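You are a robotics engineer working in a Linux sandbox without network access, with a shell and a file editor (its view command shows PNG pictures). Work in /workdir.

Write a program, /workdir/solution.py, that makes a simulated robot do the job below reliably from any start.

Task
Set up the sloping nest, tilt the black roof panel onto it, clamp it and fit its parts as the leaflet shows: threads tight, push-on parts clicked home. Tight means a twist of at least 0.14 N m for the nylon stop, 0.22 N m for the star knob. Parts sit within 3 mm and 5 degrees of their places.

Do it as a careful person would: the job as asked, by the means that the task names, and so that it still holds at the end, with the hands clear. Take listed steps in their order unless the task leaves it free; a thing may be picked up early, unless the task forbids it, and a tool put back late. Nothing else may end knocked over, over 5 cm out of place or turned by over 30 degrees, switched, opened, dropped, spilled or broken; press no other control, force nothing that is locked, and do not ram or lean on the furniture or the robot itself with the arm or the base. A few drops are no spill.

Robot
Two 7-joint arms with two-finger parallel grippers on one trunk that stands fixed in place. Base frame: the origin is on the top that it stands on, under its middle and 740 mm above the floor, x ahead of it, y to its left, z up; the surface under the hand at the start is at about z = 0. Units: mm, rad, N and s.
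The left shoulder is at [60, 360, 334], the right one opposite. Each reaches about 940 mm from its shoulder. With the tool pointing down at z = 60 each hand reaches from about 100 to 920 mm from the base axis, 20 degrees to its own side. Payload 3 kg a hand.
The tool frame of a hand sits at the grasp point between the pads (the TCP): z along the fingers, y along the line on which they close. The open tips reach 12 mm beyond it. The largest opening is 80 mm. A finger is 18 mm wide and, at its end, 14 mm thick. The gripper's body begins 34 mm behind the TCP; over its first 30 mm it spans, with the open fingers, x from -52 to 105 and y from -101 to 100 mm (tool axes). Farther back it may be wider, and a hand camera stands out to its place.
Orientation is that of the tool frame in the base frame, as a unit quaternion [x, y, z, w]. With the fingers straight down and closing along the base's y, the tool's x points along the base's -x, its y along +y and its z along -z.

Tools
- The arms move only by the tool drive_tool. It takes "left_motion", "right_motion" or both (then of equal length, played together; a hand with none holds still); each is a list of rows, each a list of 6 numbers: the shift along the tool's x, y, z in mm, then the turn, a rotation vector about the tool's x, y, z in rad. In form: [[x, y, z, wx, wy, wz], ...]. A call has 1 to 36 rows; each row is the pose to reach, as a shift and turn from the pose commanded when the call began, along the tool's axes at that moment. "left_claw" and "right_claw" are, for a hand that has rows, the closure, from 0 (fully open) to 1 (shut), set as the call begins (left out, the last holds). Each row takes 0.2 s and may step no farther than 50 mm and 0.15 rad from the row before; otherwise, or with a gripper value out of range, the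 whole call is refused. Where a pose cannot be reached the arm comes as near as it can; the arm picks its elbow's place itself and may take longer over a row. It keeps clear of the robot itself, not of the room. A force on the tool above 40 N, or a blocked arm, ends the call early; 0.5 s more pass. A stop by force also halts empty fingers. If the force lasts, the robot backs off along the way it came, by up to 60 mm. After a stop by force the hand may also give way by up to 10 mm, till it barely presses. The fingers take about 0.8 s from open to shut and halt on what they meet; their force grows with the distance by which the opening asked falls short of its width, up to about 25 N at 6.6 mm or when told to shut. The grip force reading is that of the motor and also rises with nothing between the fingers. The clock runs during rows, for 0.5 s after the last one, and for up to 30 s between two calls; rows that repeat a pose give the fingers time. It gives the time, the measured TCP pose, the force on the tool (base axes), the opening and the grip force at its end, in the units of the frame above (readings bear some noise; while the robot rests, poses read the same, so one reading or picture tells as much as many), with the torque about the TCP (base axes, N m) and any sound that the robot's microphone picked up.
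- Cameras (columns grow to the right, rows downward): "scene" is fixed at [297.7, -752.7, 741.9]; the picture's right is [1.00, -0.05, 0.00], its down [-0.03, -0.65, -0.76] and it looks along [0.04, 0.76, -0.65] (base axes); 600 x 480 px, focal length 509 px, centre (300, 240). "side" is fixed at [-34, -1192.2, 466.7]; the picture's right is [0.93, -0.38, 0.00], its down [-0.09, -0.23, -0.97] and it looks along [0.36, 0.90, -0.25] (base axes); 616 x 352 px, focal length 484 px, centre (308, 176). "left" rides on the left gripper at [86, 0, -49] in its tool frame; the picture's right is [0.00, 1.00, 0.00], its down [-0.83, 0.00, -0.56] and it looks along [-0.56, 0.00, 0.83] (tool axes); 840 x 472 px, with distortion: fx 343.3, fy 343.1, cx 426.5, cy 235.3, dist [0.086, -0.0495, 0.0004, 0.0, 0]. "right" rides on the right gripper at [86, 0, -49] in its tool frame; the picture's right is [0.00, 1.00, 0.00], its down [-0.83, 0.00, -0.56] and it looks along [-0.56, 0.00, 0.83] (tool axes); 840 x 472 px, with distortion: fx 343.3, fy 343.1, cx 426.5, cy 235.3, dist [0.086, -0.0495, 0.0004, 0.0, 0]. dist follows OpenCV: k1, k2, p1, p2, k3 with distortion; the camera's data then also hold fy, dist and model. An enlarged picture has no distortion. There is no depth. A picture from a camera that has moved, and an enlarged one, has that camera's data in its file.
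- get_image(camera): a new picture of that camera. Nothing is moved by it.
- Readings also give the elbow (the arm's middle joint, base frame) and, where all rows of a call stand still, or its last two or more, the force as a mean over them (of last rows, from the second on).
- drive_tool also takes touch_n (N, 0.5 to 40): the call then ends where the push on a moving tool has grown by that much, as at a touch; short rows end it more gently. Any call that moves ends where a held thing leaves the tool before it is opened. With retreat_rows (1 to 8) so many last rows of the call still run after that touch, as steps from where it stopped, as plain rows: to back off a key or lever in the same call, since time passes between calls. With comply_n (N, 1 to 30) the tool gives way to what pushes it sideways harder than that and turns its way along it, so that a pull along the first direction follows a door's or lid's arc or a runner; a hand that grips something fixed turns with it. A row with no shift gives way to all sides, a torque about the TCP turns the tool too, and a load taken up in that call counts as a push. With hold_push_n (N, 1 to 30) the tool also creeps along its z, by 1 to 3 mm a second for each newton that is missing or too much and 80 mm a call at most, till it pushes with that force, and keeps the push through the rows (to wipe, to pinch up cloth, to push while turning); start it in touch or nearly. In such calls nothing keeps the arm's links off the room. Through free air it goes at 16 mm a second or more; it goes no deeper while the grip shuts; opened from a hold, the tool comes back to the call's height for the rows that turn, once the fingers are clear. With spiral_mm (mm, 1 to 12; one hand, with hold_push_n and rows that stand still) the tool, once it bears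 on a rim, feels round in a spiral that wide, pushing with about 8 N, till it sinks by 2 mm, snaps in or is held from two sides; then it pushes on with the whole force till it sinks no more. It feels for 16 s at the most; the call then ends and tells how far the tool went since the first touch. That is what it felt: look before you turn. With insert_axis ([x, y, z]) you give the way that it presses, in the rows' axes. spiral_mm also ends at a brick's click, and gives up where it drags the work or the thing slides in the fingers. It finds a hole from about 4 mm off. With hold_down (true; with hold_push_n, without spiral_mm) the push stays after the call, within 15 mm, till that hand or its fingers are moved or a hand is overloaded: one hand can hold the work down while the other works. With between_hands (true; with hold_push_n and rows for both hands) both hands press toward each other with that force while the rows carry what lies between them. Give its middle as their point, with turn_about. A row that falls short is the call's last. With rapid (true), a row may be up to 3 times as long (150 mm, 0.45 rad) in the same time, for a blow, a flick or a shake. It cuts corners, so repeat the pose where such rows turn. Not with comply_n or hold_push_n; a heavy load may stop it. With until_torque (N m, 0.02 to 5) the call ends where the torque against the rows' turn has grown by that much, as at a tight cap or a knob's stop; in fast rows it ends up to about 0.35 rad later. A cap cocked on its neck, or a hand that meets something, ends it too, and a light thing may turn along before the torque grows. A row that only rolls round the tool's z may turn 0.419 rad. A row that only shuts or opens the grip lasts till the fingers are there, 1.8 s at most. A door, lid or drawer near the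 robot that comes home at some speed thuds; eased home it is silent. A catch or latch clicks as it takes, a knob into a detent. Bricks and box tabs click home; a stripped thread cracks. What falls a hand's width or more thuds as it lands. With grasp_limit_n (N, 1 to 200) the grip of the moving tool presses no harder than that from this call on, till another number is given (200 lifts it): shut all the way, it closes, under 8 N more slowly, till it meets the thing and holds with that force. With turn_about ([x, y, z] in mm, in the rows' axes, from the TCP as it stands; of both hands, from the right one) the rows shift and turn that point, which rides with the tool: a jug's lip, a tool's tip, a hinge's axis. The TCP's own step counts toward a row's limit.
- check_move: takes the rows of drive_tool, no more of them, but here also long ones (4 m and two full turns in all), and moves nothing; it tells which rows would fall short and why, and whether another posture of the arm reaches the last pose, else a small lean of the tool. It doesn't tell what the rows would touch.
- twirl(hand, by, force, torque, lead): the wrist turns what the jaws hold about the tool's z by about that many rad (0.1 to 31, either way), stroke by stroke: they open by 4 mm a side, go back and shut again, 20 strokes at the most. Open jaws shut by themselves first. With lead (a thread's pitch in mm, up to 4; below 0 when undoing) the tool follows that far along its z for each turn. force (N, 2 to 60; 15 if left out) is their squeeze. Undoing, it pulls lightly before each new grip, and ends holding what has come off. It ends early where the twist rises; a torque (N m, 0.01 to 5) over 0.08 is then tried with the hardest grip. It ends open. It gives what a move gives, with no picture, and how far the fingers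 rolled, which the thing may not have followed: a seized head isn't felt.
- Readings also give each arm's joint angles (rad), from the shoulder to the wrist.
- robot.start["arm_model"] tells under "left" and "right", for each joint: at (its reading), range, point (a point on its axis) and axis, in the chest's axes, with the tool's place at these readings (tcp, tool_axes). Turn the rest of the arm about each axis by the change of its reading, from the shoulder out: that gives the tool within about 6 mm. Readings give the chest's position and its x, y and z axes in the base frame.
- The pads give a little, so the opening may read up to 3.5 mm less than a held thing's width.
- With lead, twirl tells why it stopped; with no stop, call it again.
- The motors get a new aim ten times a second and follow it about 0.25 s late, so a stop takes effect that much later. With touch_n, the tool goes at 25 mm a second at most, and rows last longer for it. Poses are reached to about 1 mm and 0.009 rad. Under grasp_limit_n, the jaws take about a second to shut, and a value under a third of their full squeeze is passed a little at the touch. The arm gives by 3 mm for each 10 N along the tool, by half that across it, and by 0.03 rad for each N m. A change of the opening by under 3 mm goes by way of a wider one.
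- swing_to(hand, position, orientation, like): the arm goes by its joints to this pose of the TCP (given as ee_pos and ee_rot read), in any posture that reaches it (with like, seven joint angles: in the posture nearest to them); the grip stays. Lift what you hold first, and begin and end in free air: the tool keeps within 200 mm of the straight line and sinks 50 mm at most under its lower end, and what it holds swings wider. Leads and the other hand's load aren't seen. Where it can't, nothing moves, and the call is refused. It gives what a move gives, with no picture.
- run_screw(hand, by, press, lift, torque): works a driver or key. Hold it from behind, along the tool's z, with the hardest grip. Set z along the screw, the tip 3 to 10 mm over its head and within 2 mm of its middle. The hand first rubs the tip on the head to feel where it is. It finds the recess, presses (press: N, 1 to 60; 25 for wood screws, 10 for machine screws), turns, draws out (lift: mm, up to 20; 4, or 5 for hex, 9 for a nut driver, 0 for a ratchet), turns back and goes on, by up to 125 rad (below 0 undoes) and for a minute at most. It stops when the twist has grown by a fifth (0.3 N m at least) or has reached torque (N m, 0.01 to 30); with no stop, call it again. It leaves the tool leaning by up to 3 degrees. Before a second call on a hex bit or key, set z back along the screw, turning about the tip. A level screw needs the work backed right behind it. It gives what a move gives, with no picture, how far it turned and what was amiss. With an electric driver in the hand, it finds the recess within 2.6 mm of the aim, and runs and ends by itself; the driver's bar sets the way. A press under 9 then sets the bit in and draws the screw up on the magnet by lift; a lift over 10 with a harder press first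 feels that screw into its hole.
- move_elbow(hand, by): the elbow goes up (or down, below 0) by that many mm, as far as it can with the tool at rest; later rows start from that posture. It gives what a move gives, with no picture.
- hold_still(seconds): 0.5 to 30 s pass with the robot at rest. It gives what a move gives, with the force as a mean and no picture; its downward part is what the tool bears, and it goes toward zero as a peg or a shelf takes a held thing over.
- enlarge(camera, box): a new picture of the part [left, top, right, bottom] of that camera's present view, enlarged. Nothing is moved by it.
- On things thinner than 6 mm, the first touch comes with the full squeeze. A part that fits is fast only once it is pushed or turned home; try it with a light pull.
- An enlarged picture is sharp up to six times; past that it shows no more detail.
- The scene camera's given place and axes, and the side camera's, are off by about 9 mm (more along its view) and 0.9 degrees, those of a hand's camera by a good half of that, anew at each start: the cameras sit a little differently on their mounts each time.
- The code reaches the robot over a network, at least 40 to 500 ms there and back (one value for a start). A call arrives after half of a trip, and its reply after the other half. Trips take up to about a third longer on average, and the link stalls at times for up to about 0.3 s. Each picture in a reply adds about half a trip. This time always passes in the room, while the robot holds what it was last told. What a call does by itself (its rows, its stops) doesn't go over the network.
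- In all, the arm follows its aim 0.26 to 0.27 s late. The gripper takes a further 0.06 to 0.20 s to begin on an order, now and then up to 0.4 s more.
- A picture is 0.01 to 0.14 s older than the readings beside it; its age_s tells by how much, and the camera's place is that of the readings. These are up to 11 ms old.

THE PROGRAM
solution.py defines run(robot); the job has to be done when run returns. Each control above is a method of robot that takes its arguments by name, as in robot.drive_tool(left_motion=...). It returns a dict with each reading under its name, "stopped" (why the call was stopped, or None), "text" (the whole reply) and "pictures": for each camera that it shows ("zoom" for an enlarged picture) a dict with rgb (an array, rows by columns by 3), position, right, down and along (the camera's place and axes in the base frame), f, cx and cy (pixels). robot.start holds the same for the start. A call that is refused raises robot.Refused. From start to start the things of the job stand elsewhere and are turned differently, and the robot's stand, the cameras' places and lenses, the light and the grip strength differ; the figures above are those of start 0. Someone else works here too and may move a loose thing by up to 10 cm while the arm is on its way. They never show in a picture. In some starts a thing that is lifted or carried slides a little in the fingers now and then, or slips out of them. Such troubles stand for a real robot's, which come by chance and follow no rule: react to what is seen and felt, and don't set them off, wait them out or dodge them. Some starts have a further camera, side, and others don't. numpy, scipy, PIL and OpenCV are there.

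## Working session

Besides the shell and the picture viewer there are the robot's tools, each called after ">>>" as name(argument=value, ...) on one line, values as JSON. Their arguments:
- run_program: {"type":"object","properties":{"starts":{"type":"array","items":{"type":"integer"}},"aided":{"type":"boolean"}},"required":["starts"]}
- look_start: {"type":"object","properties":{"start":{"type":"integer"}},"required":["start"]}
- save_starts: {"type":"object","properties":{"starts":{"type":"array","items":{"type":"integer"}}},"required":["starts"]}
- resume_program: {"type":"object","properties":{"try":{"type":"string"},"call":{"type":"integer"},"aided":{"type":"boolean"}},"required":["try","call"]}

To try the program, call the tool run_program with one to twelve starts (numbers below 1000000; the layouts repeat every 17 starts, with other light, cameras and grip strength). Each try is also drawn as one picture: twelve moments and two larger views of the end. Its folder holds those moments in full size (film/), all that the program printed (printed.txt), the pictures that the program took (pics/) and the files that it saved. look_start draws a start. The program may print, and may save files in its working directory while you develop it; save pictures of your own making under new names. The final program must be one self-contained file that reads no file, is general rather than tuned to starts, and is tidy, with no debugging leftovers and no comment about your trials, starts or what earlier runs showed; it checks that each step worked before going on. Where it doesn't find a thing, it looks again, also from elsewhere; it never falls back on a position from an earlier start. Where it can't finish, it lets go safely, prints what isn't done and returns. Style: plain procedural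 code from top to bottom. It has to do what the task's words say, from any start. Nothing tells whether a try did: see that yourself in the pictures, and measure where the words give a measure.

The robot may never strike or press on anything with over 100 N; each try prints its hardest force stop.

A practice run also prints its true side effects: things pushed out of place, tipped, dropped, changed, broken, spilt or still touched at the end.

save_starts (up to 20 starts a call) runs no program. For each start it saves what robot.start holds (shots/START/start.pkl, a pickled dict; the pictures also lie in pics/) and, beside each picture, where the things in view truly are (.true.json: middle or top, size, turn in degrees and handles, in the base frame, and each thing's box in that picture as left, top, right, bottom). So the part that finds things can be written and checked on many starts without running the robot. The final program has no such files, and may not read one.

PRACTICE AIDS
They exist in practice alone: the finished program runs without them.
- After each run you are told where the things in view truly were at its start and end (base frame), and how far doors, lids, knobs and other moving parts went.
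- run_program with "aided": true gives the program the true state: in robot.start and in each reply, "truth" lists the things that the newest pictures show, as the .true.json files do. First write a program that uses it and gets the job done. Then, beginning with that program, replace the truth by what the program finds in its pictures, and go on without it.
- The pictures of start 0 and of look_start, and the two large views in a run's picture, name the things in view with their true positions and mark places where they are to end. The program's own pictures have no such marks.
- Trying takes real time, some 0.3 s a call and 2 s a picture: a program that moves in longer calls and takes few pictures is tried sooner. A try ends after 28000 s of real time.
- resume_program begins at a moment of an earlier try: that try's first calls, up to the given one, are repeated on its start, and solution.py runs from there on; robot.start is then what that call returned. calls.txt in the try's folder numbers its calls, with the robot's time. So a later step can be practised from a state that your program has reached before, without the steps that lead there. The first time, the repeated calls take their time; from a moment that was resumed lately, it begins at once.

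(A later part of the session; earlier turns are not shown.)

```bash
cd /workdir && cat src/3_motion.py
```

```text
# ---------------------------------------------------------------- the arms

def ask(name, **arguments):
    """Runs one of the robot's controls and counts the snaps and pops of push-on parts that were heard meanwhile."""
    reply = getattr(job["robot"], name)(**arguments)
    for line, sound in product(reply["text"].splitlines(), job["heard"]):
        job["heard"][sound] += line.count(sound) if line.startswith("heard") else 0
    return reply


def command(name, **arguments):
    """Runs a control that moves the robot, and keeps its readings."""
    job["readings"] = ask(name, **arguments)
    return job["readings"]


def tool(hand):
    readings = job["readings"]
    return frame(Rotation.from_quat(readings[hand + "_ee_rot"]).as_matrix(), readings[hand + "_ee_pos"])


def joints(hand):
    return np.array(job["readings"][hand + "_joint angles"])


def opening(hand):
    return job["readings"][hand + "_width"]


def other(hand):
    return HANDS[hand == "left"]


def read_arm(start, hand):
    model, chest = start["arm_model"][hand], np.array(start["chest position"])
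    axes = Rotation.from_matrix(np.transpose(model["tool_axes"])).as_matrix()
    return dict(at=np.array(model["at"]), low=np.array(model["range"])[:, 0], high=np.array(model["range"])[:, 1],
                point=chest + model["point"], axis=unit(np.array(model["axis"])),
                tool=frame(axes, chest + model["tcp"]))


def forward(hand, postures):
    """Tool poses, and a point and the axis of every joint, for rows of joint angles."""
    arm = job["arm"][hand]
    postures = np.atleast_2d(postures)
    chain = np.tile(np.eye(4), (len(postures), 1, 1))
    link, points, axes = chain.copy(), [], []
    for point, axis, angles in zip(arm["point"], arm["axis"], (postures - arm["at"]).T):
        points.append(chain[:, :3, :3] @ point + chain[:, :3, 3])
        axes.append(chain[:, :3, :3] @ axis)
        link[:, :3, :3] = Rotation.from_rotvec(np.outer(angles, axis)).as_matrix()
        link[:, :3, 3] = point - link[:, :3, :3] @ point
        chain = chain @ link
    return chain @ arm["tool"], np.stack(points, 1), np.stack(axes, 1)


def solve(hand, goals, seeds):
    """Joint angles for tool poses, and how far (rad) each posture is from a limit; -1 if out of reach."""
    low, high = job["arm"][hand]["low"], job["arm"][hand]["high"]
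    goals, seeds, postures = np.array(goals), np.array(seeds, float), np.array(seeds, float)
    for pull in [0.15] * 30 + [0] * 10:
        poses, points, axes = forward(hand, postures)
        twist = Rotation.from_matrix(goals[:, :3, :3] @ poses[:, :3, :3].transpose(0, 2, 1)).as_rotvec()
        error = np.c_[(goals - poses)[:, :3, 3] / 300, twist]
        effect = np.concatenate([np.cross(axes, poses[:, None, :3, 3] - points) / 300, axes], 2)
        jacobian = effect.transpose(0, 2, 1)
        off_middle = (2 * postures - low - high) / (high - low)
        wish = -pull * (off_middle ** 5 * (1, 1, 1, 1, 1, 1, 0) + (postures - seeds) * (0, 0, 1, 0, 0, 0, 0))[..., None]
        change = effect @ inv(jacobian @ effect + 0.002 * np.eye(6)) @ (error[..., None] - jacobian @ wish) + wish
        postures += change[..., 0] / np.maximum(1, np.abs(change).max(1) / 0.4)
        postures[:, :6] = np.clip(postures[:, :6], low[:6], high[:6])
        postures[:, 6] -= 2 * np.pi * np.round((postures[:, 6] - (low[6] + high[6]) / 2) / (2 * np.pi))
    slack = np.minimum(postures - low, high - postures)
    slack[:, 3] = np.minimum(slack[:, 3], postures[:, 3] - 0.55)  # the elbow is straight before its limit
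    return postures, np.where(norm(error, axis=1) < 0.004, slack.min(1), -1)


def postures_for(hand, goals, manner=(0, 0)):
    """Postures for tool poses and their slack; manner gives the twist (rad) of the upper arm and of the forearm."""
    arm, goals = job["arm"][hand], np.array(goals)
    towards = goals[:, :3, 3] - arm["point"][0]
    flipped = abs(manner[1]) > 2
    seeds = np.tile([0, 0.5 * flipped, manner[0], 2.1 + 0.6 * flipped, manner[1], 1.2 - 1.2 * flipped, 0], (len(goals), 1))
    seeds[:, 0] = np.arctan2(towards[:, 1], towards[:, 0]) * arm["axis"][0, 2] - manner[0]
    return solve(hand, goals, seeds)


def parked(hand, wrists):
    """Resting postures with the forearm out to the side and the shoulder's narrow face to the other wrist."""
    arm = job["arm"][hand]
    towards = np.atleast_2d(wrists)[:, :2] - arm["point"][0, :2]
    facing = np.clip(np.arctan2(towards[:, 1], towards[:, 0]) * arm["axis"][0, 2], -1.1, 1.1)
    facing[norm(towards, axis=1) > 300] = 0.5
    return [0.15, -0.5, -1.4, 1.9, 0, 1.0, -0.8] + np.outer(facing, (1, 0, -1, 0, 0, 0, 0))


# ---------------------------------------------------------------- keeping clear

def wrist_of(poses):
    return poses[..., :3, 3] - 215 * poses[..., :3, 2]


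def arm_balls(hand, postures):
    """Balls that cover an arm's moving links: centres and radii. The first six are the shoulder and upper arm."""
    poses, points, axes = forward(hand, postures)
    shoulder, elbow, wrist = points[:, 1], points[:, 3], points[:, 5]
    balls = [(shoulder + s * axes[:, 1], 58) for s in (-75, 0, 75)]
    balls += [(shoulder + t * (points[:, 2] - shoulder), 60) for t in (0.3, 0.55, 0.8)]
    balls += [(elbow + s * axes[:, 3], 60) for s in (-50, 50)]
    balls += [(wrist - along * unit(wrist - elbow), 62) for along in (300, 230, 160)]
    inward = axes[:, 5] * job["arm"][hand]["axis"][0, 2]  # the side to which the forearm bulges
    balls += [(wrist - along * unit(wrist - elbow) + s * inward, 50) for along, s in ((80, 70), (0, 80), (0, 40), (0, 0))]
    balls += [(wrist_of(poses) + ahead * poses[:, :3, 2], 46) for ahead in (0, 35, 70)]
    return np.stack([centre for centre, _ in balls], 1), np.array([radius for _, radius in balls])


def finger_boxes(width):
    sections = ((9, 0, 14, -6, 12), (10, 8, 20, -15, -6), (11, 9, 26, -34, -15))
    return [(-x, x, *sorted((s * (width / 2 + y0), s * (width / 2 + y1))), z0, z1)
            for x, y0, y1, z0, z1 in sections for s in (-1, 1)]


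def surroundings(ignored=None):
    """What a hand has to keep off: a cloud of points, and the large bodies with their poses."""
    footprint = job["nest"] @ inv(NEST_RISE)
    slabs = [(BENCH, footprint), (WALL, footprint), (LEAFLET, footprint), (NEST["solids"][0], job["nest"])]
    clouds = [moved(job["nest"], NEST["cloud"]), moved(footprint, NEST_FOOT["cloud"]),
              moved(footprint, LEAFLET["point"]), POST["cloud"]]
    if job["panel"] is not None:
        slabs.append((PANEL["solids"][0], job["panel"]))
        clouds += [moved(job["panel"], PANEL["cloud"]), moved(job["bearers"], BEARERS["cloud"])]
    clouds += [moved(part["pose"], KINDS[part["kind"]]["shape"]["cloud"])
               for part in job["loose"] + job["fitted"] if part is not ignored]
    return np.concatenate(clouds), [(slab, inv(pose)) for slab, pose in slabs]


def box_gaps(boxes, points):
    """Distances from boxes, given as x, y and z ranges, to points; below 0 inside them."""
    boxes = np.array(boxes, float)[:, None]
    beyond = np.maximum(boxes[..., 0::2] - points, points - boxes[..., 1::2])
    return norm(np.maximum(beyond, 0), axis=2) + np.minimum(beyond.max(2), 0)


def gaps_around(boxes, pose, around):
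    """The gaps from some boxes, given in the axes of a pose, to the surroundings."""
    (cloud, slabs), boxes = around, np.array(boxes, float)
    corners = moved(pose, boxes[:, [(x, y, z) for x in (0, 1) for y in (2, 3) for z in (4, 5)]].reshape(-1, 3))
    points = moved(inv(pose), cloud)
    gaps = box_gaps(boxes, points[(np.abs(points - (25, 0, -55)) < (110, 125, 125)).all(1)]).min(1, initial=99)
    for slab, into_slab in slabs:
        gaps = np.minimum(gaps, outside(slab, moved(into_slab, corners)).reshape(-1, 8).min(1))
    return gaps


def hand_gap(pose, width, around, tips=1.0):
    """The least gap from a hand to the surroundings; gaps at the fingertips count tips times."""
    boxes = finger_boxes(width) + HAND_BODY
    gaps = gaps_around(boxes, pose, around)
    to_trunk = box_gaps(boxes, moved(inv(pose), KEPT_FREE[:, :3])) - KEPT_FREE[:, 3]
    return min(tips * gaps[:2].min(), gaps[2:].min(), to_trunk.min())


def arm_gaps(hand, postures, others, around):
    """For each posture, the least gap from the arm to the robot and the surroundings, and from its hand to the arms."""
    centres, radii = arm_balls(hand, postures)
    links = np.broadcast_to(arm_balls(other(hand), others)[0], centres.shape)
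    rest = np.concatenate([links, np.tile(KEPT_FREE[:, :3], (len(centres), 1, 1))], 1)
    rest_radii = np.r_[radii + SELF_MARGIN, KEPT_FREE[:, 3]]
    gaps = (norm(centres[:, 6:, None] - rest[:, None], axis=3) - radii[6:, None] - rest_radii).min((1, 2))
    (cloud, slabs), outer = around, centres[:, 6:].reshape(-1, 3)
    free = [outside(slab, moved(into_slab, outer)) for slab, into_slab in slabs]
    free.append(KDTree(cloud, balanced_tree=False).query(outer, distance_upper_bound=120)[0] - 12)
    gaps = np.minimum(gaps, (np.min(free, 0).reshape(len(centres), -1) - radii[6:]).min(1))
    for i, pose in enumerate(forward(hand, postures)[0]):
        arms = moved(inv(pose), np.concatenate([centres[i, :6], links[i]]))
        to_arms = box_gaps(finger_boxes(60) + HAND_BODY, arms) - np.r_[radii[:6], radii] - SELF_MARGIN
        gaps[i] = min(gaps[i], to_arms.min())
    return gaps


def clearance(hand, postures, around, load=None):
    """For each posture of an arm, the least gap to anything; a load is a box and its pose in the tool's frame."""
    poses = forward(hand, postures)[0]
    gaps = [arm_gaps(hand, postures, joints(other(hand)), around),
            [hand_gap(pose, opening(hand), around) for pose in poses]]
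    if load is not None:
        gaps.append([gaps_around([load[0]], pose @ load[1], around)[0] for pose in poses])
    return np.min(gaps, 0)


def raised(hand, posture):
    """A posture with the tool higher up and at a comfortable distance from the shoulder."""
    pose, shoulder = forward(hand, posture)[0][0], job["arm"][hand]["point"][0]
    out = (pose[:3, 3] - shoulder) * (1, 1, 0)
    goal = shift(*unit(out)[:2] * (np.clip(norm(out), 350, 680) - norm(out)), max(0, 300 - pose[2, 3])) @ pose
    return np.r_[solve(hand, [goal], [posture])[0][0, :6], posture[6]]


def plan_route(hand, goal, load):
    """Postures that lead an arm to a goal clear of everything, or None; it grows a tree of routes from either end."""
    arm, ends, around = job["arm"][hand], np.array([joints(hand), goal]), surroundings()
    tight = np.minimum(clearance(hand, ends, around, load), 40)
    above = np.array([raised(hand, end) for end in ends])

    def clear(a, b):
        """Near a cramped end less room will do, and the more so the longer the search has lasted."""
        passed = np.linspace(a, b, int(np.abs(a - b).max() / 0.04) + 3)
        away = np.abs(passed[:, None] - ends)[..., :6].max(2)
        wanted = np.minimum(22, (tight - 0.3 * np.abs(tight) - 1 + away * 9000 / (150 + attempt)).min(1))
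        return all((clearance(hand, passed[some], around, load) >= wanted[some]).all()
                   for some in (slice(1, None, 5), slice(None)))

    def nearest(routes, posture):
        return min(routes, key=lambda route: norm((route[-1] - posture) * (1, 1, 1, 1, 0.6, 0.6, 0.4)))

    trees = [[[ends[0]]], [[ends[1]]]]
    for attempt in range(600):
        side = attempt % 2
        aim = above[side] if attempt else ends[0]
        if attempt > 2:
            aim = job["dice"].dirichlet([0.4] * 4) @ np.r_[ends, above]
            aim += job["dice"].normal(size=7) * job["dice"].uniform(0.1, 0.9)
        route = nearest(trees[side], aim)
        step = np.clip(aim, arm["low"] + 0.06, arm["high"] - 0.06) - route[-1]
        route = route + [route[-1] + step / max(1, np.abs(step).max() / (0.4 if attempt > 2 else 2))]
        if clear(*route[-2:]):
            trees[side].append(route)
            onward = nearest(trees[1 - side], route[-1])
            if clear(route[-1], onward[-1]):
                stops, path = [ends[0]], (onward + route[::-1] if side else route + onward[::-1])[1:]
                while path:
                    far = next(i for i in reversed(range(len(path))) if i == 0 or clear(stops[-1], path[i]))
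                    stops, path = stops + [path[far]], path[far + 1:]
                return stops[1:]
    return None


# ---------------------------------------------------------------- moving

def rows_through(hand, path):
    return {hand + "_motion": [to_row(inv(tool(hand)) @ pose).tolist() for pose in path]}


def line_to(hand, goal, pace, grasp=np.eye(4)):
    """Tool poses, about pace mm apart, that take the tool or the thing in its grasp straight to a goal."""
    start = tool(hand) @ inv(grasp)
    row = to_row(inv(start) @ goal)
    count = int(np.clip(np.ceil(max(norm(row[:3]), 330 * norm(row[3:])) / pace), 1, 36))
    return [start @ from_row(row * (i + 1) / count) @ grasp for i in range(count)]


def drive(hand, goal, pace=30, grasp=np.eye(4), **options):
    """Drives the tool or the thing in its grasp straight to a pose; tells whether nothing stopped it."""
    return not command("drive_tool", **rows_through(hand, line_to(hand, goal, pace, grasp)), **options)["stopped"]


def can_reach(hand, goal):
    return "fall short" not in ask("check_move", **rows_through(hand, line_to(hand, goal, 15)))["text"]


def reach(hand, goal, within=0.9, pace=20, **options):
    """Drives to a pose and trims off what error is left; tells whether the tool got there."""
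    for _ in range(4):
        distance, angle = apart(tool(hand), goal)
        if (distance < within and angle < max(0.6, within / 2)) or not drive(hand, goal, pace, **options):
            break
    return apart(tool(hand), goal)[0] < within + 1.5


def stay(hand, rows=1, **options):
    return command("drive_tool", **{hand + "_motion": [[0.0] * 6] * rows}, **options)


def set_fingers(hand, width):
    """Opens or shuts the fingers; a jolt halts them, so the order is then given again."""
    job["shut"][hand] = width == 0
    for _ in range(3):
        if not stay(hand, **{hand + "_claw": float(np.clip(1 - width / 80, 0, 1))})["stopped"]:
            break


def lower(hand):
    """Lowers a hand until what it holds rests on something."""
    drive(hand, shift(0, 0, -tool(hand)[2, 3]) @ tool(hand), 5, touch_n=4)


def swing_once(hand, posture):
    """Moves an arm a short way to a posture, by rows if it cannot swing; tells whether it got there."""
    goal = forward(hand, posture)[0][0]
    try:
        command("swing_to", hand=hand, position=goal[:3, 3].tolist(), like=posture.tolist(),
                orientation=Rotation.from_matrix(goal[:3, :3]).as_quat().tolist())
    except job["robot"].Refused:
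        count = int(np.abs(posture - joints(hand)).sum() / 0.055) + 2
        path = forward(hand, np.linspace(joints(hand), posture, count))[0]
        for first in range(1, count, 36):
            if (apart(tool(hand), path[first - 1])[0] > 8
                    or command("drive_tool", **rows_through(hand, path[first:first + 36]))["stopped"]):
                break
    distance, angle = apart(tool(hand), goal)
    return distance < 10 and angle < 3


def swing(hand, posture):
    """Moves an arm evenly in all joints to a posture, in legs that hardly bulge or sag; tells whether it got there."""
    start = joints(hand)
    passed = forward(hand, np.linspace(start, posture, 9))[0][:, :3, 3]
    bulge = norm(passed - np.linspace(passed[0], passed[-1], 9), axis=1).max()
    sag = passed[[0, -1], 2].min() - passed[:, 2].min()
    legs = 1 + int(max(np.abs(posture - start)[:6].max() / 1.3, np.sqrt(bulge / 130), np.sqrt(sag / 25)))
    return all(swing_once(hand, stop) for stop in np.linspace(start, posture, legs + 1)[1:])


def holding(hand):
    """Whether a hand holds something; a grip that has gone slack is shut again first."""
    if job["shut"].get(hand) and job["readings"][hand + "_grip_force"] < 8:
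        set_fingers(hand, 0)
    return opening(hand) > 6 and job["readings"][hand + "_grip_force"] >= 8


def travel(hand, posture, load=None):
    """Takes an arm to a posture, clear of everything; tells whether it got there, and with its load."""
    for _ in range(3):
        route = plan_route(hand, posture, load)
        if route and all(swing(hand, stop) and (load is None or holding(hand)) for stop in route):
            return True
        if load is not None and not holding(hand):
            break
        drive(hand, shift(0, 0, 30) @ tool(hand) @ shift(0, 0, -20), 8, touch_n=10)
    return False


def make_room(hand, pose):
    """Parks the other arm where it is least in the way of this hand at a pose."""
    posture = parked(other(hand), wrist_of(pose))[0]
    if np.abs(joints(other(hand)) - posture).max() > 0.2 and not travel(other(hand), posture):
        raise RuntimeError(f"the {other(hand)} arm could not be moved aside")


def effort(hand, point):
    """How far a point is from a hand and from its shoulder, for choosing between the hands."""
    return 0.3 * norm(tool(hand)[:3, 3] - point) + max(450, norm((job["arm"][hand]["point"][0] - point)[:2]))
```

```bash
cd /workdir && cat src/4_vision.py src/5_parts.py
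```

```text
# ---------------------------------------------------------------- fitting shapes to pictures

def camera_pose(picture):
    axes = np.c_[picture["right"], picture["down"], picture["along"]]
    return frame(Rotation.from_matrix(axes).as_matrix(), picture["position"])


def photograph(hand, around=None):
    """An undistorted picture from a hand, wide or around some points, with the camera's corrected pose as "eye"."""
    lens = job["lens"][hand]
    full = np.array(lens["size"])
    size, centre = 0.86 * full, (full[0] / 2, 0)
    if around is not None:
        pixels = project(dict(lens, eye=tool(hand) @ job["mount"][hand] @ job["mount_error"][hand]), around)
        size = full * np.clip(((np.ptp(pixels, axis=0) + 90) / full).max(), 0.5, 1)
        centre = (pixels.min(0) + pixels.max(0)) / 2
    corner = np.clip(centre - size / 2, 0, full - size)
    box = [int(value) for value in (*corner, *(corner + size))]
    picture = dict(ask("enlarge", camera=hand, box=box)["pictures"]["zoom"])
    picture.update(hand=hand, tool=tool(hand), width=opening(hand), given=camera_pose(picture),
                   eye=camera_pose(picture) @ job["mount_error"][hand])
    return develop(picture)


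def develop(picture):
    picture["tone"] = 100 * np.log(cv2.GaussianBlur(picture["rgb"].astype(np.float32), (0, 0), 0.8) + 60)
    picture["fingers"] = [block(*box, spacing=50) for box in finger_boxes(picture["width"])]
    picture["floor"] = max(1.2, 4 * np.median(norm(picture["tone"][:, 2:] - picture["tone"][:, :-2], axis=2) / 2))
    return picture


def project(picture, points):
    seen = moved(inv(picture["eye"]), points)
    return picture["f"] * seen[..., :2] / np.maximum(seen[..., 2:], 1) + (picture["cx"] - 0.5, picture["cy"] - 0.5)


def in_frame(picture, pixels, margin=3):
    height, width = picture["rgb"].shape[:2]
    return ((pixels > margin) & (pixels < (width - 1 - margin, height - 1 - margin))).all(-1)


def sample(picture, layer, points):
    """What a layer of a picture holds where points appear in it."""
    u, v = np.clip(np.round(project(picture, points)), 0, np.subtract(layer.shape[1::-1], 1)).astype(int).T
    return layer[v, u]


def behind(points, eye, solids, pose, grow):
    """Which points the solids at a pose, grown by some mm, hide from an eye."""
    points, eye = moved(inv(pose), points), moved(inv(pose), eye)
    hidden = np.zeros(len(points), bool)
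    for body in solids:
        here = points @ body["normals"].T - body["offsets"] - grow
        there = body["normals"] @ eye - body["offsets"] - grow
        crossing = here / np.where(here == there, 1e-9, here - there)
        enters = np.where(here >= there, crossing, 0).max(1, initial=0)
        hidden |= enters < np.where(here < there, crossing, 1).min(1, initial=1)
    return hidden


def visible_edges(picture, form, pose, screens=()):
    """Edge samples of a shape that a picture should show: indices, pixels and normals in the picture."""
    eye = picture["eye"][:3, 3]
    sight = moved(inv(pose), eye) - form["point"]
    front_a, front_b = (sight * form["face_a"]).sum(1) > 0, (sight * form["face_b"]).sum(1) > 0
    points = moved(pose, form["point"])
    i = np.flatnonzero(((front_a != front_b) | (form["sharp"] & front_a)) & (form["weight"] > 0)
                       & in_frame(picture, project(picture, points)))
    for screen in [(form["solids"], pose, -0.05), (picture["fingers"], picture["tool"], 1.0), *screens]:
        i = i[~behind(points[i], eye, *screen)]
    pixels = project(picture, points[i])
    along = unit(project(picture, moved(pose, form["point"][i] + 0.1 * form["way"][i])) - pixels)
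    return i, pixels, along[:, ::-1] * (1, -1)


def edge_offsets(picture, pixels, normals, span):
    """Where the picture has sharp edges across each sample, in pixels along its normal; 1000 fills the gaps."""
    steps = np.arange(-span - 5, span + 6)
    spots = pixels[:, None] + steps[:, None] * normals[:, None]
    left, centre, right = (cv2.remap(picture["tone"], np.float32(spots + aside * normals[:, None, ::-1] * (1, -1)), None,
                                     cv2.INTER_CUBIC, borderMode=cv2.BORDER_REPLICATE) for aside in (-1.5, 0, 1.5))
    profile = (left + centre + right) / 3
    slope = norm(profile[:, 2:] - profile[:, :-2], axis=2) / 2
    before, at, after = slope[:, 3:-5], slope[:, 4:-4], slope[:, 5:-3]
    peak = ((at >= before) & (at > after) & (at > picture["floor"]) & (at > 0.2 * at.max(1, keepdims=True))
            & (cv2.morphologyEx(slope, cv2.MORPH_TOPHAT, np.ones((1, 7)))[:, 4:-4] > 0.4 * picture["floor"])
            & (norm(right - left, axis=2)[:, 5:-5] / 3 < 0.55 * at))
    return np.where(peak, steps[5:-5] + 0.5 * (before - after) / np.minimum(before - 2 * at + after, -1e-6), 1000)


def refine(form, pose, pictures, freedom, axes=None, spans=(6, 4, 3), screens=()):
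    """Pulls a shape's edges onto those in the pictures; gives its pose and the share of edges found.

    freedom: how far it may plausibly shift (mm) and turn (degrees) along the axes of the pose "axes".
    """
    scale = np.r_[freedom[:3], np.radians(freedom[3:])]
    axes = (pose if axes is None else axes)[:3, :3]
    total, support = np.zeros(6), 0.0
    for span in spans:
        views = []
        for picture in pictures:
            i, pixels, normals = visible_edges(picture, form, pose, screens)
            if len(i) > 12:
                coarse = max(1.0, picture["f"] / norm(moved(pose, form["middle"]) - picture["eye"][:3, 3]) / 2.5)
                offsets = edge_offsets(picture, pixels, normals, int(span * coarse))
                views.append((picture, i, pixels, normals, offsets, coarse))
        if not views:
            return pose, 0.0
        for _ in range(4):
            pivot = frame(axes, moved(pose, form["middle"]))
            misses, slopes, weights = [], [], []
            for picture, i, pixels, normals, offsets, coarse in views:
                points = moved(pose, form["point"][i])
                now = project(picture, points)
                miss = ((now - pixels) * normals).sum(1)[:, None] - offsets
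                push = np.stack([((project(picture, points + 0.01 * axis) - now) * normals).sum(1) / 0.01
                                 for axis in axes.T], 1)
                misses.append(miss[np.arange(len(i)), np.abs(miss).argmin(1)] / coarse)
                slopes.append(np.c_[push, np.cross(moved(inv(pivot), points), push)] * scale / coarse)
                weights.append(form["weight"][i])
            miss, slope, weight = np.concatenate(misses), np.concatenate(slopes), np.concatenate(weights)
            support = weight[np.abs(miss) < 1].sum() / weight.sum()
            weighted = slope.T * weight / (1 + (miss / (0.28 * span)) ** 2) ** 2
            change = -np.linalg.solve(weighted @ slope + np.eye(6), weighted @ miss + total)
            total += change
            pose = pivot @ from_row(change * scale) @ inv(pivot) @ pose
    return pose, support


def edge_maps(picture):
    """For eight directions, each pixel's distance to the nearest edge that runs that way."""
    if "edge_maps" not in picture:
        tone = picture["tone"]
        gx, gy = cv2.Sobel(tone, cv2.CV_32F, 1, 0) / 8, cv2.Sobel(tone, cv2.CV_32F, 0, 1) / 8
        edges = cv2.Canny((gx * 50).astype(np.int16), (gy * 50).astype(np.int16), 35 * picture["floor"],
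                          70 * picture["floor"], L2gradient=True) > 0
        direction = np.arctan2(2 * (gx * gy).sum(2), (gx * gx - gy * gy).sum(2)) * 4 / np.pi
        picture["edge_maps"] = np.array([
            cv2.distanceTransform(np.uint8(~edges | (np.abs((direction - k + 4) % 8 - 4) > 0.9)), cv2.DIST_L2, 3)
            for k in range(8)])
    return picture["edge_maps"]


def likely_poses(form, poses, shifts, picture, blur, count, screens=(), least=0.0):
    """Tries poses under all shifts and gives the best few, with edges matched to within about blur mm."""
    maps, ranked = edge_maps(picture), []
    for pose in poses:
        i, _, normals = visible_edges(picture, form, pose, screens)
        if len(i) < 12:
            continue
        some = slice(None, None, 1 + len(i) // 200)
        i, bins = i[some], np.round(np.arctan2(normals[some, 1], normals[some, 0]) * 8 / np.pi).astype(int) % 8
        pixels = project(picture, moved(pose, form["point"][i]) + shifts[:, None])
        inside = in_frame(picture, pixels)
        u, v = np.moveaxis(np.round(pixels * inside[..., None]).astype(int), -1, 0)
        spread = blur * picture["f"] / norm(moved(pose, form["middle"]) - picture["eye"][:3, 3])
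        scores = (inside / (1 + (np.minimum(maps[bins, v, u], 99) / spread) ** 2)) @ form["weight"][i]
        ranked.append((scores.max() / form["weight"][i].sum(), shift(*shifts[scores.argmax()]) @ pose))
    return [pose for score, pose in sorted(ranked, key=lambda entry: -entry[0])[:count] if score > least]


def grid(axis_a, reach_a, axis_b, reach_b, pitch):
    """Shifts that cover a rectangle."""
    a, b = np.meshgrid(np.arange(-reach_a, reach_a + 0.1, pitch), np.arange(-reach_b, reach_b + 0.1, pitch))
    return np.outer(a, axis_a) + np.outer(b, axis_b)


def best_fit(form, guesses, pictures, freedom, **options):
    fits = [refine(form, guess, pictures, freedom, **options) for guess in guesses]
    return max(fits, key=lambda fit: fit[1], default=(None, 0.0))


# ---------------------------------------------------------------- finding the nest

def look(hand, eye, target, headings=(0, 40, -40, 90, -90)):
    """Takes a wide picture of a point from a place, with the first heading that the arm can manage."""
    goals = []
    along = unit(np.subtract(target, eye))
    for heading in headings:
        right = turn("z", heading)[:3, 1]
        right = unit(right - along * (right @ along))
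        goals.append(frame(np.c_[right, np.cross(along, right), along], eye) @ inv(job["mount"][hand]))
    postures, slack = postures_for(hand, goals)
    for posture in postures[slack > 0.08]:
        if job["nest"] is None:
            arrived = swing(hand, posture)
        else:
            make_room(hand, forward(hand, posture)[0][0])
            arrived = clearance(hand, [posture], surroundings())[0] > 25 and travel(hand, posture)
        if arrived:
            set_fingers(hand, 80)
            return photograph(hand)
    return None


def find_nest():
    """Draws both hands back and up, then searches the bench for the nest from above."""
    for hand in HANDS:
        side = np.sign(job["arm"][hand]["point"][0, 1])
        drive(hand, shift(400, tool(hand)[1, 3], 420) @ DOWN, 40)
        drive(hand, shift(400, side * 560, 420) @ DOWN, 40)
    for hand, y in (("right", 100), ("left", 200), ("right", -120), ("left", 20)):
        waiting = joints(hand)
        picture = look(hand, (300, y, 540), (420, y, 100))
        if picture is not None:
            poses = [shift(420, y, 0) @ turn("z", heading) @ NEST_RISE for heading in range(-30, 31, 3)]
            guesses = likely_poses(NEST, poses, grid((1, 0, 0), 160, (0, 1, 0), 240, 8), picture, 5, 3)
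            pose, support = best_fit(NEST, guesses, [picture], (20, 20, 8, 1, 1, 5), axes=np.eye(4), spans=(10, 6, 4, 3))
            if support > 0.55:
                job["nest"] = pose
                return
        swing(hand, waiting)
    raise RuntimeError("the nest was not found")


def solve_mounts(pictures, search):
    """Makes all views of the nest agree, looking for it up to search mm from where it is thought to be."""
    sightings = []
    for picture in pictures:
        poses = [shift(0, 0, z) @ job["nest"] for z in np.arange(-search, search + 1, 6)]
        guesses = likely_poses(NEST, poses, grid((1, 0, 0), search, (0, 1, 0), search, 3), picture, 2, 3)
        pose, support = best_fit(NEST, guesses, [picture], (20, 20, 20, 3, 3, 3), spans=(10, 6, 4, 3, 2))
        if support > 0.6:
            sightings.append((picture, inv(picture["eye"]) @ pose))
    if any(sum(picture["hand"] == hand for picture, _ in sightings) < 3 for hand in HANDS):
        raise RuntimeError("the cameras did not show the nest well enough")

    def unpack(x):
        return {"left": from_row(x[:6]), "right": from_row(x[6:12])}, from_row(x[12:]) @ NEST_RISE

    def disagreement(x):
        errors, nest = unpack(x)
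        rows = [to_row(inv(nest) @ picture["given"] @ errors[picture["hand"]] @ seen) for picture, seen in sightings]
        stands_on_bench = x[14:17] * (1, 400, 400)
        return np.r_[(np.array(rows) * (1, 1, 1, 200, 200, 200)).ravel(), stands_on_bench]

    start = np.r_[np.zeros(12), to_row(job["nest"] @ inv(NEST_RISE))]
    solution = least_squares(disagreement, start, x_scale="jac", loss="soft_l1", f_scale=0.4).x
    job["mount_error"], job["nest"] = unpack(solution)
    for picture in pictures:
        picture["eye"] = picture["given"] @ job["mount_error"][picture["hand"]]


def calibrate():
    """Views the nest from many sides, to locate it exactly and learn how each camera sits on its hand."""
    middle = job["nest"][:3, 3]
    views = [((-110, 0, 280), (0,)), ((-60, -150, 270), (75, 45, 20)), ((10, 0, 310), (0, 30, -30)),
             ((-60, 150, 270), (-75, -45, -20)), ((-200, 0, 220), (0, 30, -30)), ((-70, 0, 300), (140, -140, 100, -100))]
    pictures = [look(hand, middle + offset, middle + (10, 0, 0), headings)
                for hand in reversed(HANDS) for offset, headings in views]
    pictures = [picture for picture in pictures if picture]
    for search in (36, 0):
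        solve_mounts(pictures, search)
    plate = moved(job["nest"], grid((1, 0, 0), 60, (0, 1, 0), 60, 10))
    for hand in HANDS:
        greys = [sample(picture, picture["rgb"], plate) for picture in pictures if picture["hand"] == hand]
        job["grey"][hand] = np.median(np.concatenate(greys), 0)


def look_down(target, height=400, aside=(0, 0)):
    """A wide picture of a point from about above it, by the nearer hand that can take it."""
    for ahead in (0, 70, -70, 140, -140, 220):
        for hand in sorted(HANDS, key=lambda hand: effort(hand, target)):
            picture = look(hand, np.add(target, (ahead + aside[0], aside[1], height)), target)
            if picture:
                return picture
    return None


def nest_views():
    """Wide pictures of the nest from its left and from its right."""
    pictures = [look_down(job["nest"][:3, 3], 310, (-120, y)) for y in (70, -70)]
    if not any(pictures):
        raise RuntimeError("no hand could get a view of the nest")
    return list(filter(None, pictures))


# ---------------------------------------------------------------- finding the parts

def middle_of(part):
    return moved(part["pose"], KINDS[part["kind"]]["shape"]["middle"])


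def surfaces():
    """What parts may lie on, the uppermost first: each surface's pose, and half its length and width."""
    panel = [] if job["panel"] is None else [(job["panel"] @ shift(0, 0, 4), (105, 160))]
    return panel + [(job["nest"], (130, 204)), (shift(*job["nest"][:2, 3], 0), (440, 720))]


def ground(point):
    """The pose of the surface under a point."""
    for surface, extent in surfaces():
        *along, height = (point - surface[:3, 3]) @ surface[:3, :3]
        if height > 0 and (np.abs(along) < extent).all():
            break
    return surface


def large_screens():
    """The large bodies that may hide any place: solids, their pose and a margin."""
    screens = [(NEST["solids"][:1], job["nest"], -0.5), (TRUNK, np.eye(4), 0),
               ([LEAFLET, *NEST_FOOT["solids"]], job["nest"] @ inv(NEST_RISE), 0)]
    return screens + ([] if job["panel"] is None else [(PANEL["solids"][:1], job["panel"], -0.5)])


def screens_at(point, ignored=None):
    """The known things that may hide something at a point."""
    screens = [(NEST["solids"], job["nest"], -0.5)]
    if job["panel"] is not None:
        screens.append((PANEL["solids"], job["panel"], -0.5))
    screens += [(KINDS[part["kind"]]["shape"]["solids"], part["pose"], 0.5)
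                for part in job["loose"] + job["fitted"] if part is not ignored]
    near = [([body for body in solids if norm(moved(pose, body["point"]) - point, axis=1).min() < 70], pose, grow)
            for solids, pose, grow in screens]
    return large_screens() + [screen for screen in near if screen[0]]


def in_sight(picture, points, screens):
    seen = in_frame(picture, project(picture, points))
    for screen in [(picture["fingers"], picture["tool"], 1.0), *screens]:
        seen[seen] = ~behind(points[seen], picture["eye"][:3, 3], *screen)
    return seen


def tinted(picture, colour):
    """Which pixels have a colour."""
    if "chroma" not in picture:
        level = np.log((cv2.GaussianBlur(picture["rgb"].astype(np.float32), (0, 0), 1.5) + 8)
                       / (job["grey"][picture["hand"]] + 8))
        picture["chroma"] = level[..., 0] - level[..., 1] + 1j * (level[..., 2] - level[..., 1])
        picture["lightness"] = picture["rgb"][..., 1] / (cv2.medianBlur(picture["rgb"][..., 1].copy(), 151) + 1.0)
    if colour not in picture:
        hue, spread, least, most, lightness = colour
        off_hue = np.abs((np.angle(picture["chroma"], deg=True) - hue + 180) % 360 - 180)
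        saturation = np.abs(picture["chroma"])
        picture[colour] = np.float32((off_hue <= spread) & (saturation >= least) & (saturation <= most)
                                     & (picture["lightness"] >= lightness))
    return picture[colour]


def share_tinted(pictures, colour, points, screens):
    """The share of some points that show in a colour, of those that are in sight."""
    tints = np.concatenate([sample(picture, tinted(picture, colour), points[in_sight(picture, points, screens)])
                            for picture in pictures])
    return tints.sum() / max(len(tints), 0.2 * len(points))


def fit_part(kind, guesses, pictures, freedom, axes, screens, tint=0.2):
    """The best pose of a part near some guesses, and its match (0 to 1); tint is the share that must show its colour."""
    form = KINDS[kind]["shape"]
    pose, support = best_fit(form, guesses, pictures, freedom, axes=axes, screens=screens)
    if support == 0:
        return pose, 0.0
    inner = moved(pose, form["inner"])
    return pose, support * min(1.0, share_tinted(pictures, KINDS[kind]["colour"], inner, screens) / tint)


def resting(kind, tip):
    """The pose of a part that is tipped in some way and touches a surface, with its middle over the origin."""
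    form = KINDS[kind]["shape"]
    return shift(*-moved(tip, form["middle"])[:2], -moved(tip, form["point"])[:, 2].min()) @ tip


def attitudes(kind):
    """The ways a part can rest, upright first, each in all its headings."""
    alike, tips = KINDS[kind]["alike"], [np.eye(4), turn("x", 180), turn("y", 90)]
    if len(alike) <= 2:
        tips += [turn("y", -90), turn("x", 90), turn("x", -90)]
    if kind == "star knob":
        tips += [turn("y", 69)]
    return [[turn("z", heading) @ resting(kind, tip)
             for heading in range(0, 360 // len(alike) if abs(tip[2, 2]) > 0.99 else 360, 5 if kind == "motor" else 10)]
            for tip in tips]


def promising(kind, middles, picture, on_bench):
    """At which points a picture has a part's colour, edges all round and, if so expected, the bench near by."""
    size = KINDS[kind]["shape"]["size"]
    maps, scale = edge_maps(picture), picture["f"] / (picture["eye"][2, 3] - middles[:, 2].mean())
    hopeful = ((np.maximum(maps[:4], maps[4:]).min(0) < min(size, 20) * scale)
               & (cv2.blur(tinted(picture, KINDS[kind]["colour"]), (15, 15)) > 0.35))
    if on_bench:
        hopeful &= cv2.blur(tinted(picture, BENCH_COLOUR), (int(3 * size * scale),) * 2) > 0.2
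    return sample(picture, hopeful, middles) & in_frame(picture, project(picture, middles))


def sightings(kind, poses, surface, extent, pictures):
    """Where on a surface the pictures show a part in one of some poses, with how well each matches."""
    form, (x, y, z), on_bench = KINDS[kind]["shape"], surface[:3, :3].T, surface[2, 3] == 0
    rise = z * moved(poses[0], form["middle"])[2]
    middles = surface[:3, 3] + grid(x, extent[0], y, extent[1], 3) + rise
    hopes = np.array([promising(kind, middles, picture, on_bench) for picture in pictures])
    middles, hopes = middles[hopes.any(0)], hopes[:, hopes.any(0)]
    steepness = np.array([unit(picture["eye"][:3, 3] - middles)[:, 2] * in_sight(picture, middles, large_screens())
                          * in_frame(picture, project(picture, middles), 15) for picture in pictures])
    chosen = np.flatnonzero(hopes[steepness.argmax(0), np.arange(len(middles))] & steepness.any(0))
    tiles = np.floor(middles[chosen] / 48) @ (1000, 1, 0)
    found = []
    for tile in np.unique(tiles):
        i = chosen[tiles == tile]
        centre = i[len(i) // 2]
        views = [pictures[k] for k in np.argsort(-steepness[:, centre])[:3] if steepness[k, centre] > 0]
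        guesses = likely_poses(form, frame(surface[:3, :3], middles[centre] - rise) @ poses,
                               middles[i] - middles[centre], views[0], 2.5, 4, large_screens()[:1], least=0.45)
        if guesses:
            screens = screens_at(middles[centre])
            guesses = likely_poses(form, guesses, grid(x, 4, y, 4, 0.8), views[0], 1, 3, screens)
            pose, match = fit_part(kind, guesses, views, (5, 5, 0.02, 0.02, 0.02, 10), surface, screens, 0.4)
            if match > 0.35:
                around = circle(form["size"] + 10, 0)["corners"] + moved(pose, form["middle"])
                trust = min(1.0, share_tinted(views, BENCH_COLOUR, around, screens) / 0.65) if on_bench else 0.8
                shown = max(in_sight(view, moved(pose, form["cloud"]), screens).mean() for view in views)
                found.append(dict(kind=kind, pose=pose, match=match * shown * trust))
    return found


def missing():
    """The kinds of the parts whose whereabouts are not known, once for each part."""
    kinds = [kind for kind, _ in NEST_STEPS + CLAMP_STEPS + PANEL_STEPS]
    for part in job["loose"] + job["fitted"]:
        kinds.remove(part["kind"])
    return kinds


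def overlap(part, known):
    points = moved(inv(known["pose"]) @ part["pose"], KINDS[part["kind"]]["shape"]["inner"])
    return any(outside(body, points).min() < 0 for body in KINDS[known["kind"]]["shape"]["solids"])


def discover(pictures, strays):
    """Adds to the loose parts those missing ones that the pictures show, the large ones first.

    Without strays it takes only those that plainly stand upright on the bench.
    """
    for kind in sorted(set(missing()), key=lambda kind: (-np.ptp(KINDS[kind]["shape"]["cloud"][:, 0]), kind)):
        cases = product(attitudes(kind), surfaces()) if strays else [(attitudes(kind)[0], surfaces()[-1])]
        found = [part for poses, surface in cases for part in sightings(kind, poses, *surface, pictures)
                 if part["match"] > (0.38 if strays else 0.52)]
        for part in sorted(found, key=lambda part: -part["match"] - 0.08 * (part["pose"][2, 2] > 0.99)):
            if kind in missing() and not any(overlap(part, known) for known in job["loose"] + job["fitted"]):
                job["loose"].append(part)


def survey():
    """Looks for the missing parts: where one was lost, then over the bench from high up, from nearer and wider."""
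    nest = job["nest"][:3, 3] * (1, 1, 0)
    usual = nest + [(-190, 130, 0), (-190, -130, 0), (-190, -390, 0), (-20, -400, 0), (130, -350, 0)]
    wider = nest + [(-230, 300, 0), (-60, 420, 0), (130, 380, 0), (-300, 0, 0), (-60, -580, 0), (250, -480, 0)]
    nearby = [] if job["lost_at"] is None else [job["lost_at"] * (1, 1, 0)]
    job["lost_at"], pictures = None, []
    for places, views in ((nearby, [(380, (-70, 60)), (240, (0, 0))]), (usual, [(400, (0, 0))]),
                          (usual, [(300, (-30, -60))]), (wider, [(400, (0, 0))])):
        if missing() and len(places):
            pictures += filter(None, [look_down(place, *view) for place, view in product(places, views)])
            if pictures and len(missing()) > 4:
                discover(pictures, strays=False)
            if pictures:
                discover(pictures, strays=True)


def fit_panel(guesses, pictures, freedom):
    screens = [(NEST["solids"], job["nest"], -0.5)]
    screens += [(KINDS[part["kind"]]["shape"]["solids"], part["pose"], 0.5) for part in job["fitted"]]
    return best_fit(PANEL, guesses, pictures, freedom, spans=(10, 6, 4, 3, 2), screens=screens)


def find_panel():
    """Locates the panel, on its bearers left of the nest or on the nest."""
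    bearers = shift(*job["nest"][:2, 3], BEARER_HEIGHT)
    for place in (bearers @ shift(-35, 355, 0), job["nest"] @ PANEL_PLACE, bearers @ shift(0, 450, 0),
                  bearers @ shift(-120, 300, 0), bearers @ shift(90, 330, 0)):
        picture = look_down(place[:3, 3], 400)
        if picture:
            poses = [place @ turn("z", heading) for heading in range(0, 360, 5)]
            guesses = likely_poses(PANEL, poses, grid(place[:3, 0], 150, place[:3, 1], 150, 5), picture, 4, 4)
            pose, support = fit_panel(guesses, [picture], (10, 10, 5, 2, 2, 5))
            if support > 0.68:
                job["panel"], job["bearers"] = pose, job.get("bearers", pose)
                return
    raise RuntimeError("the roof panel was not found")
```

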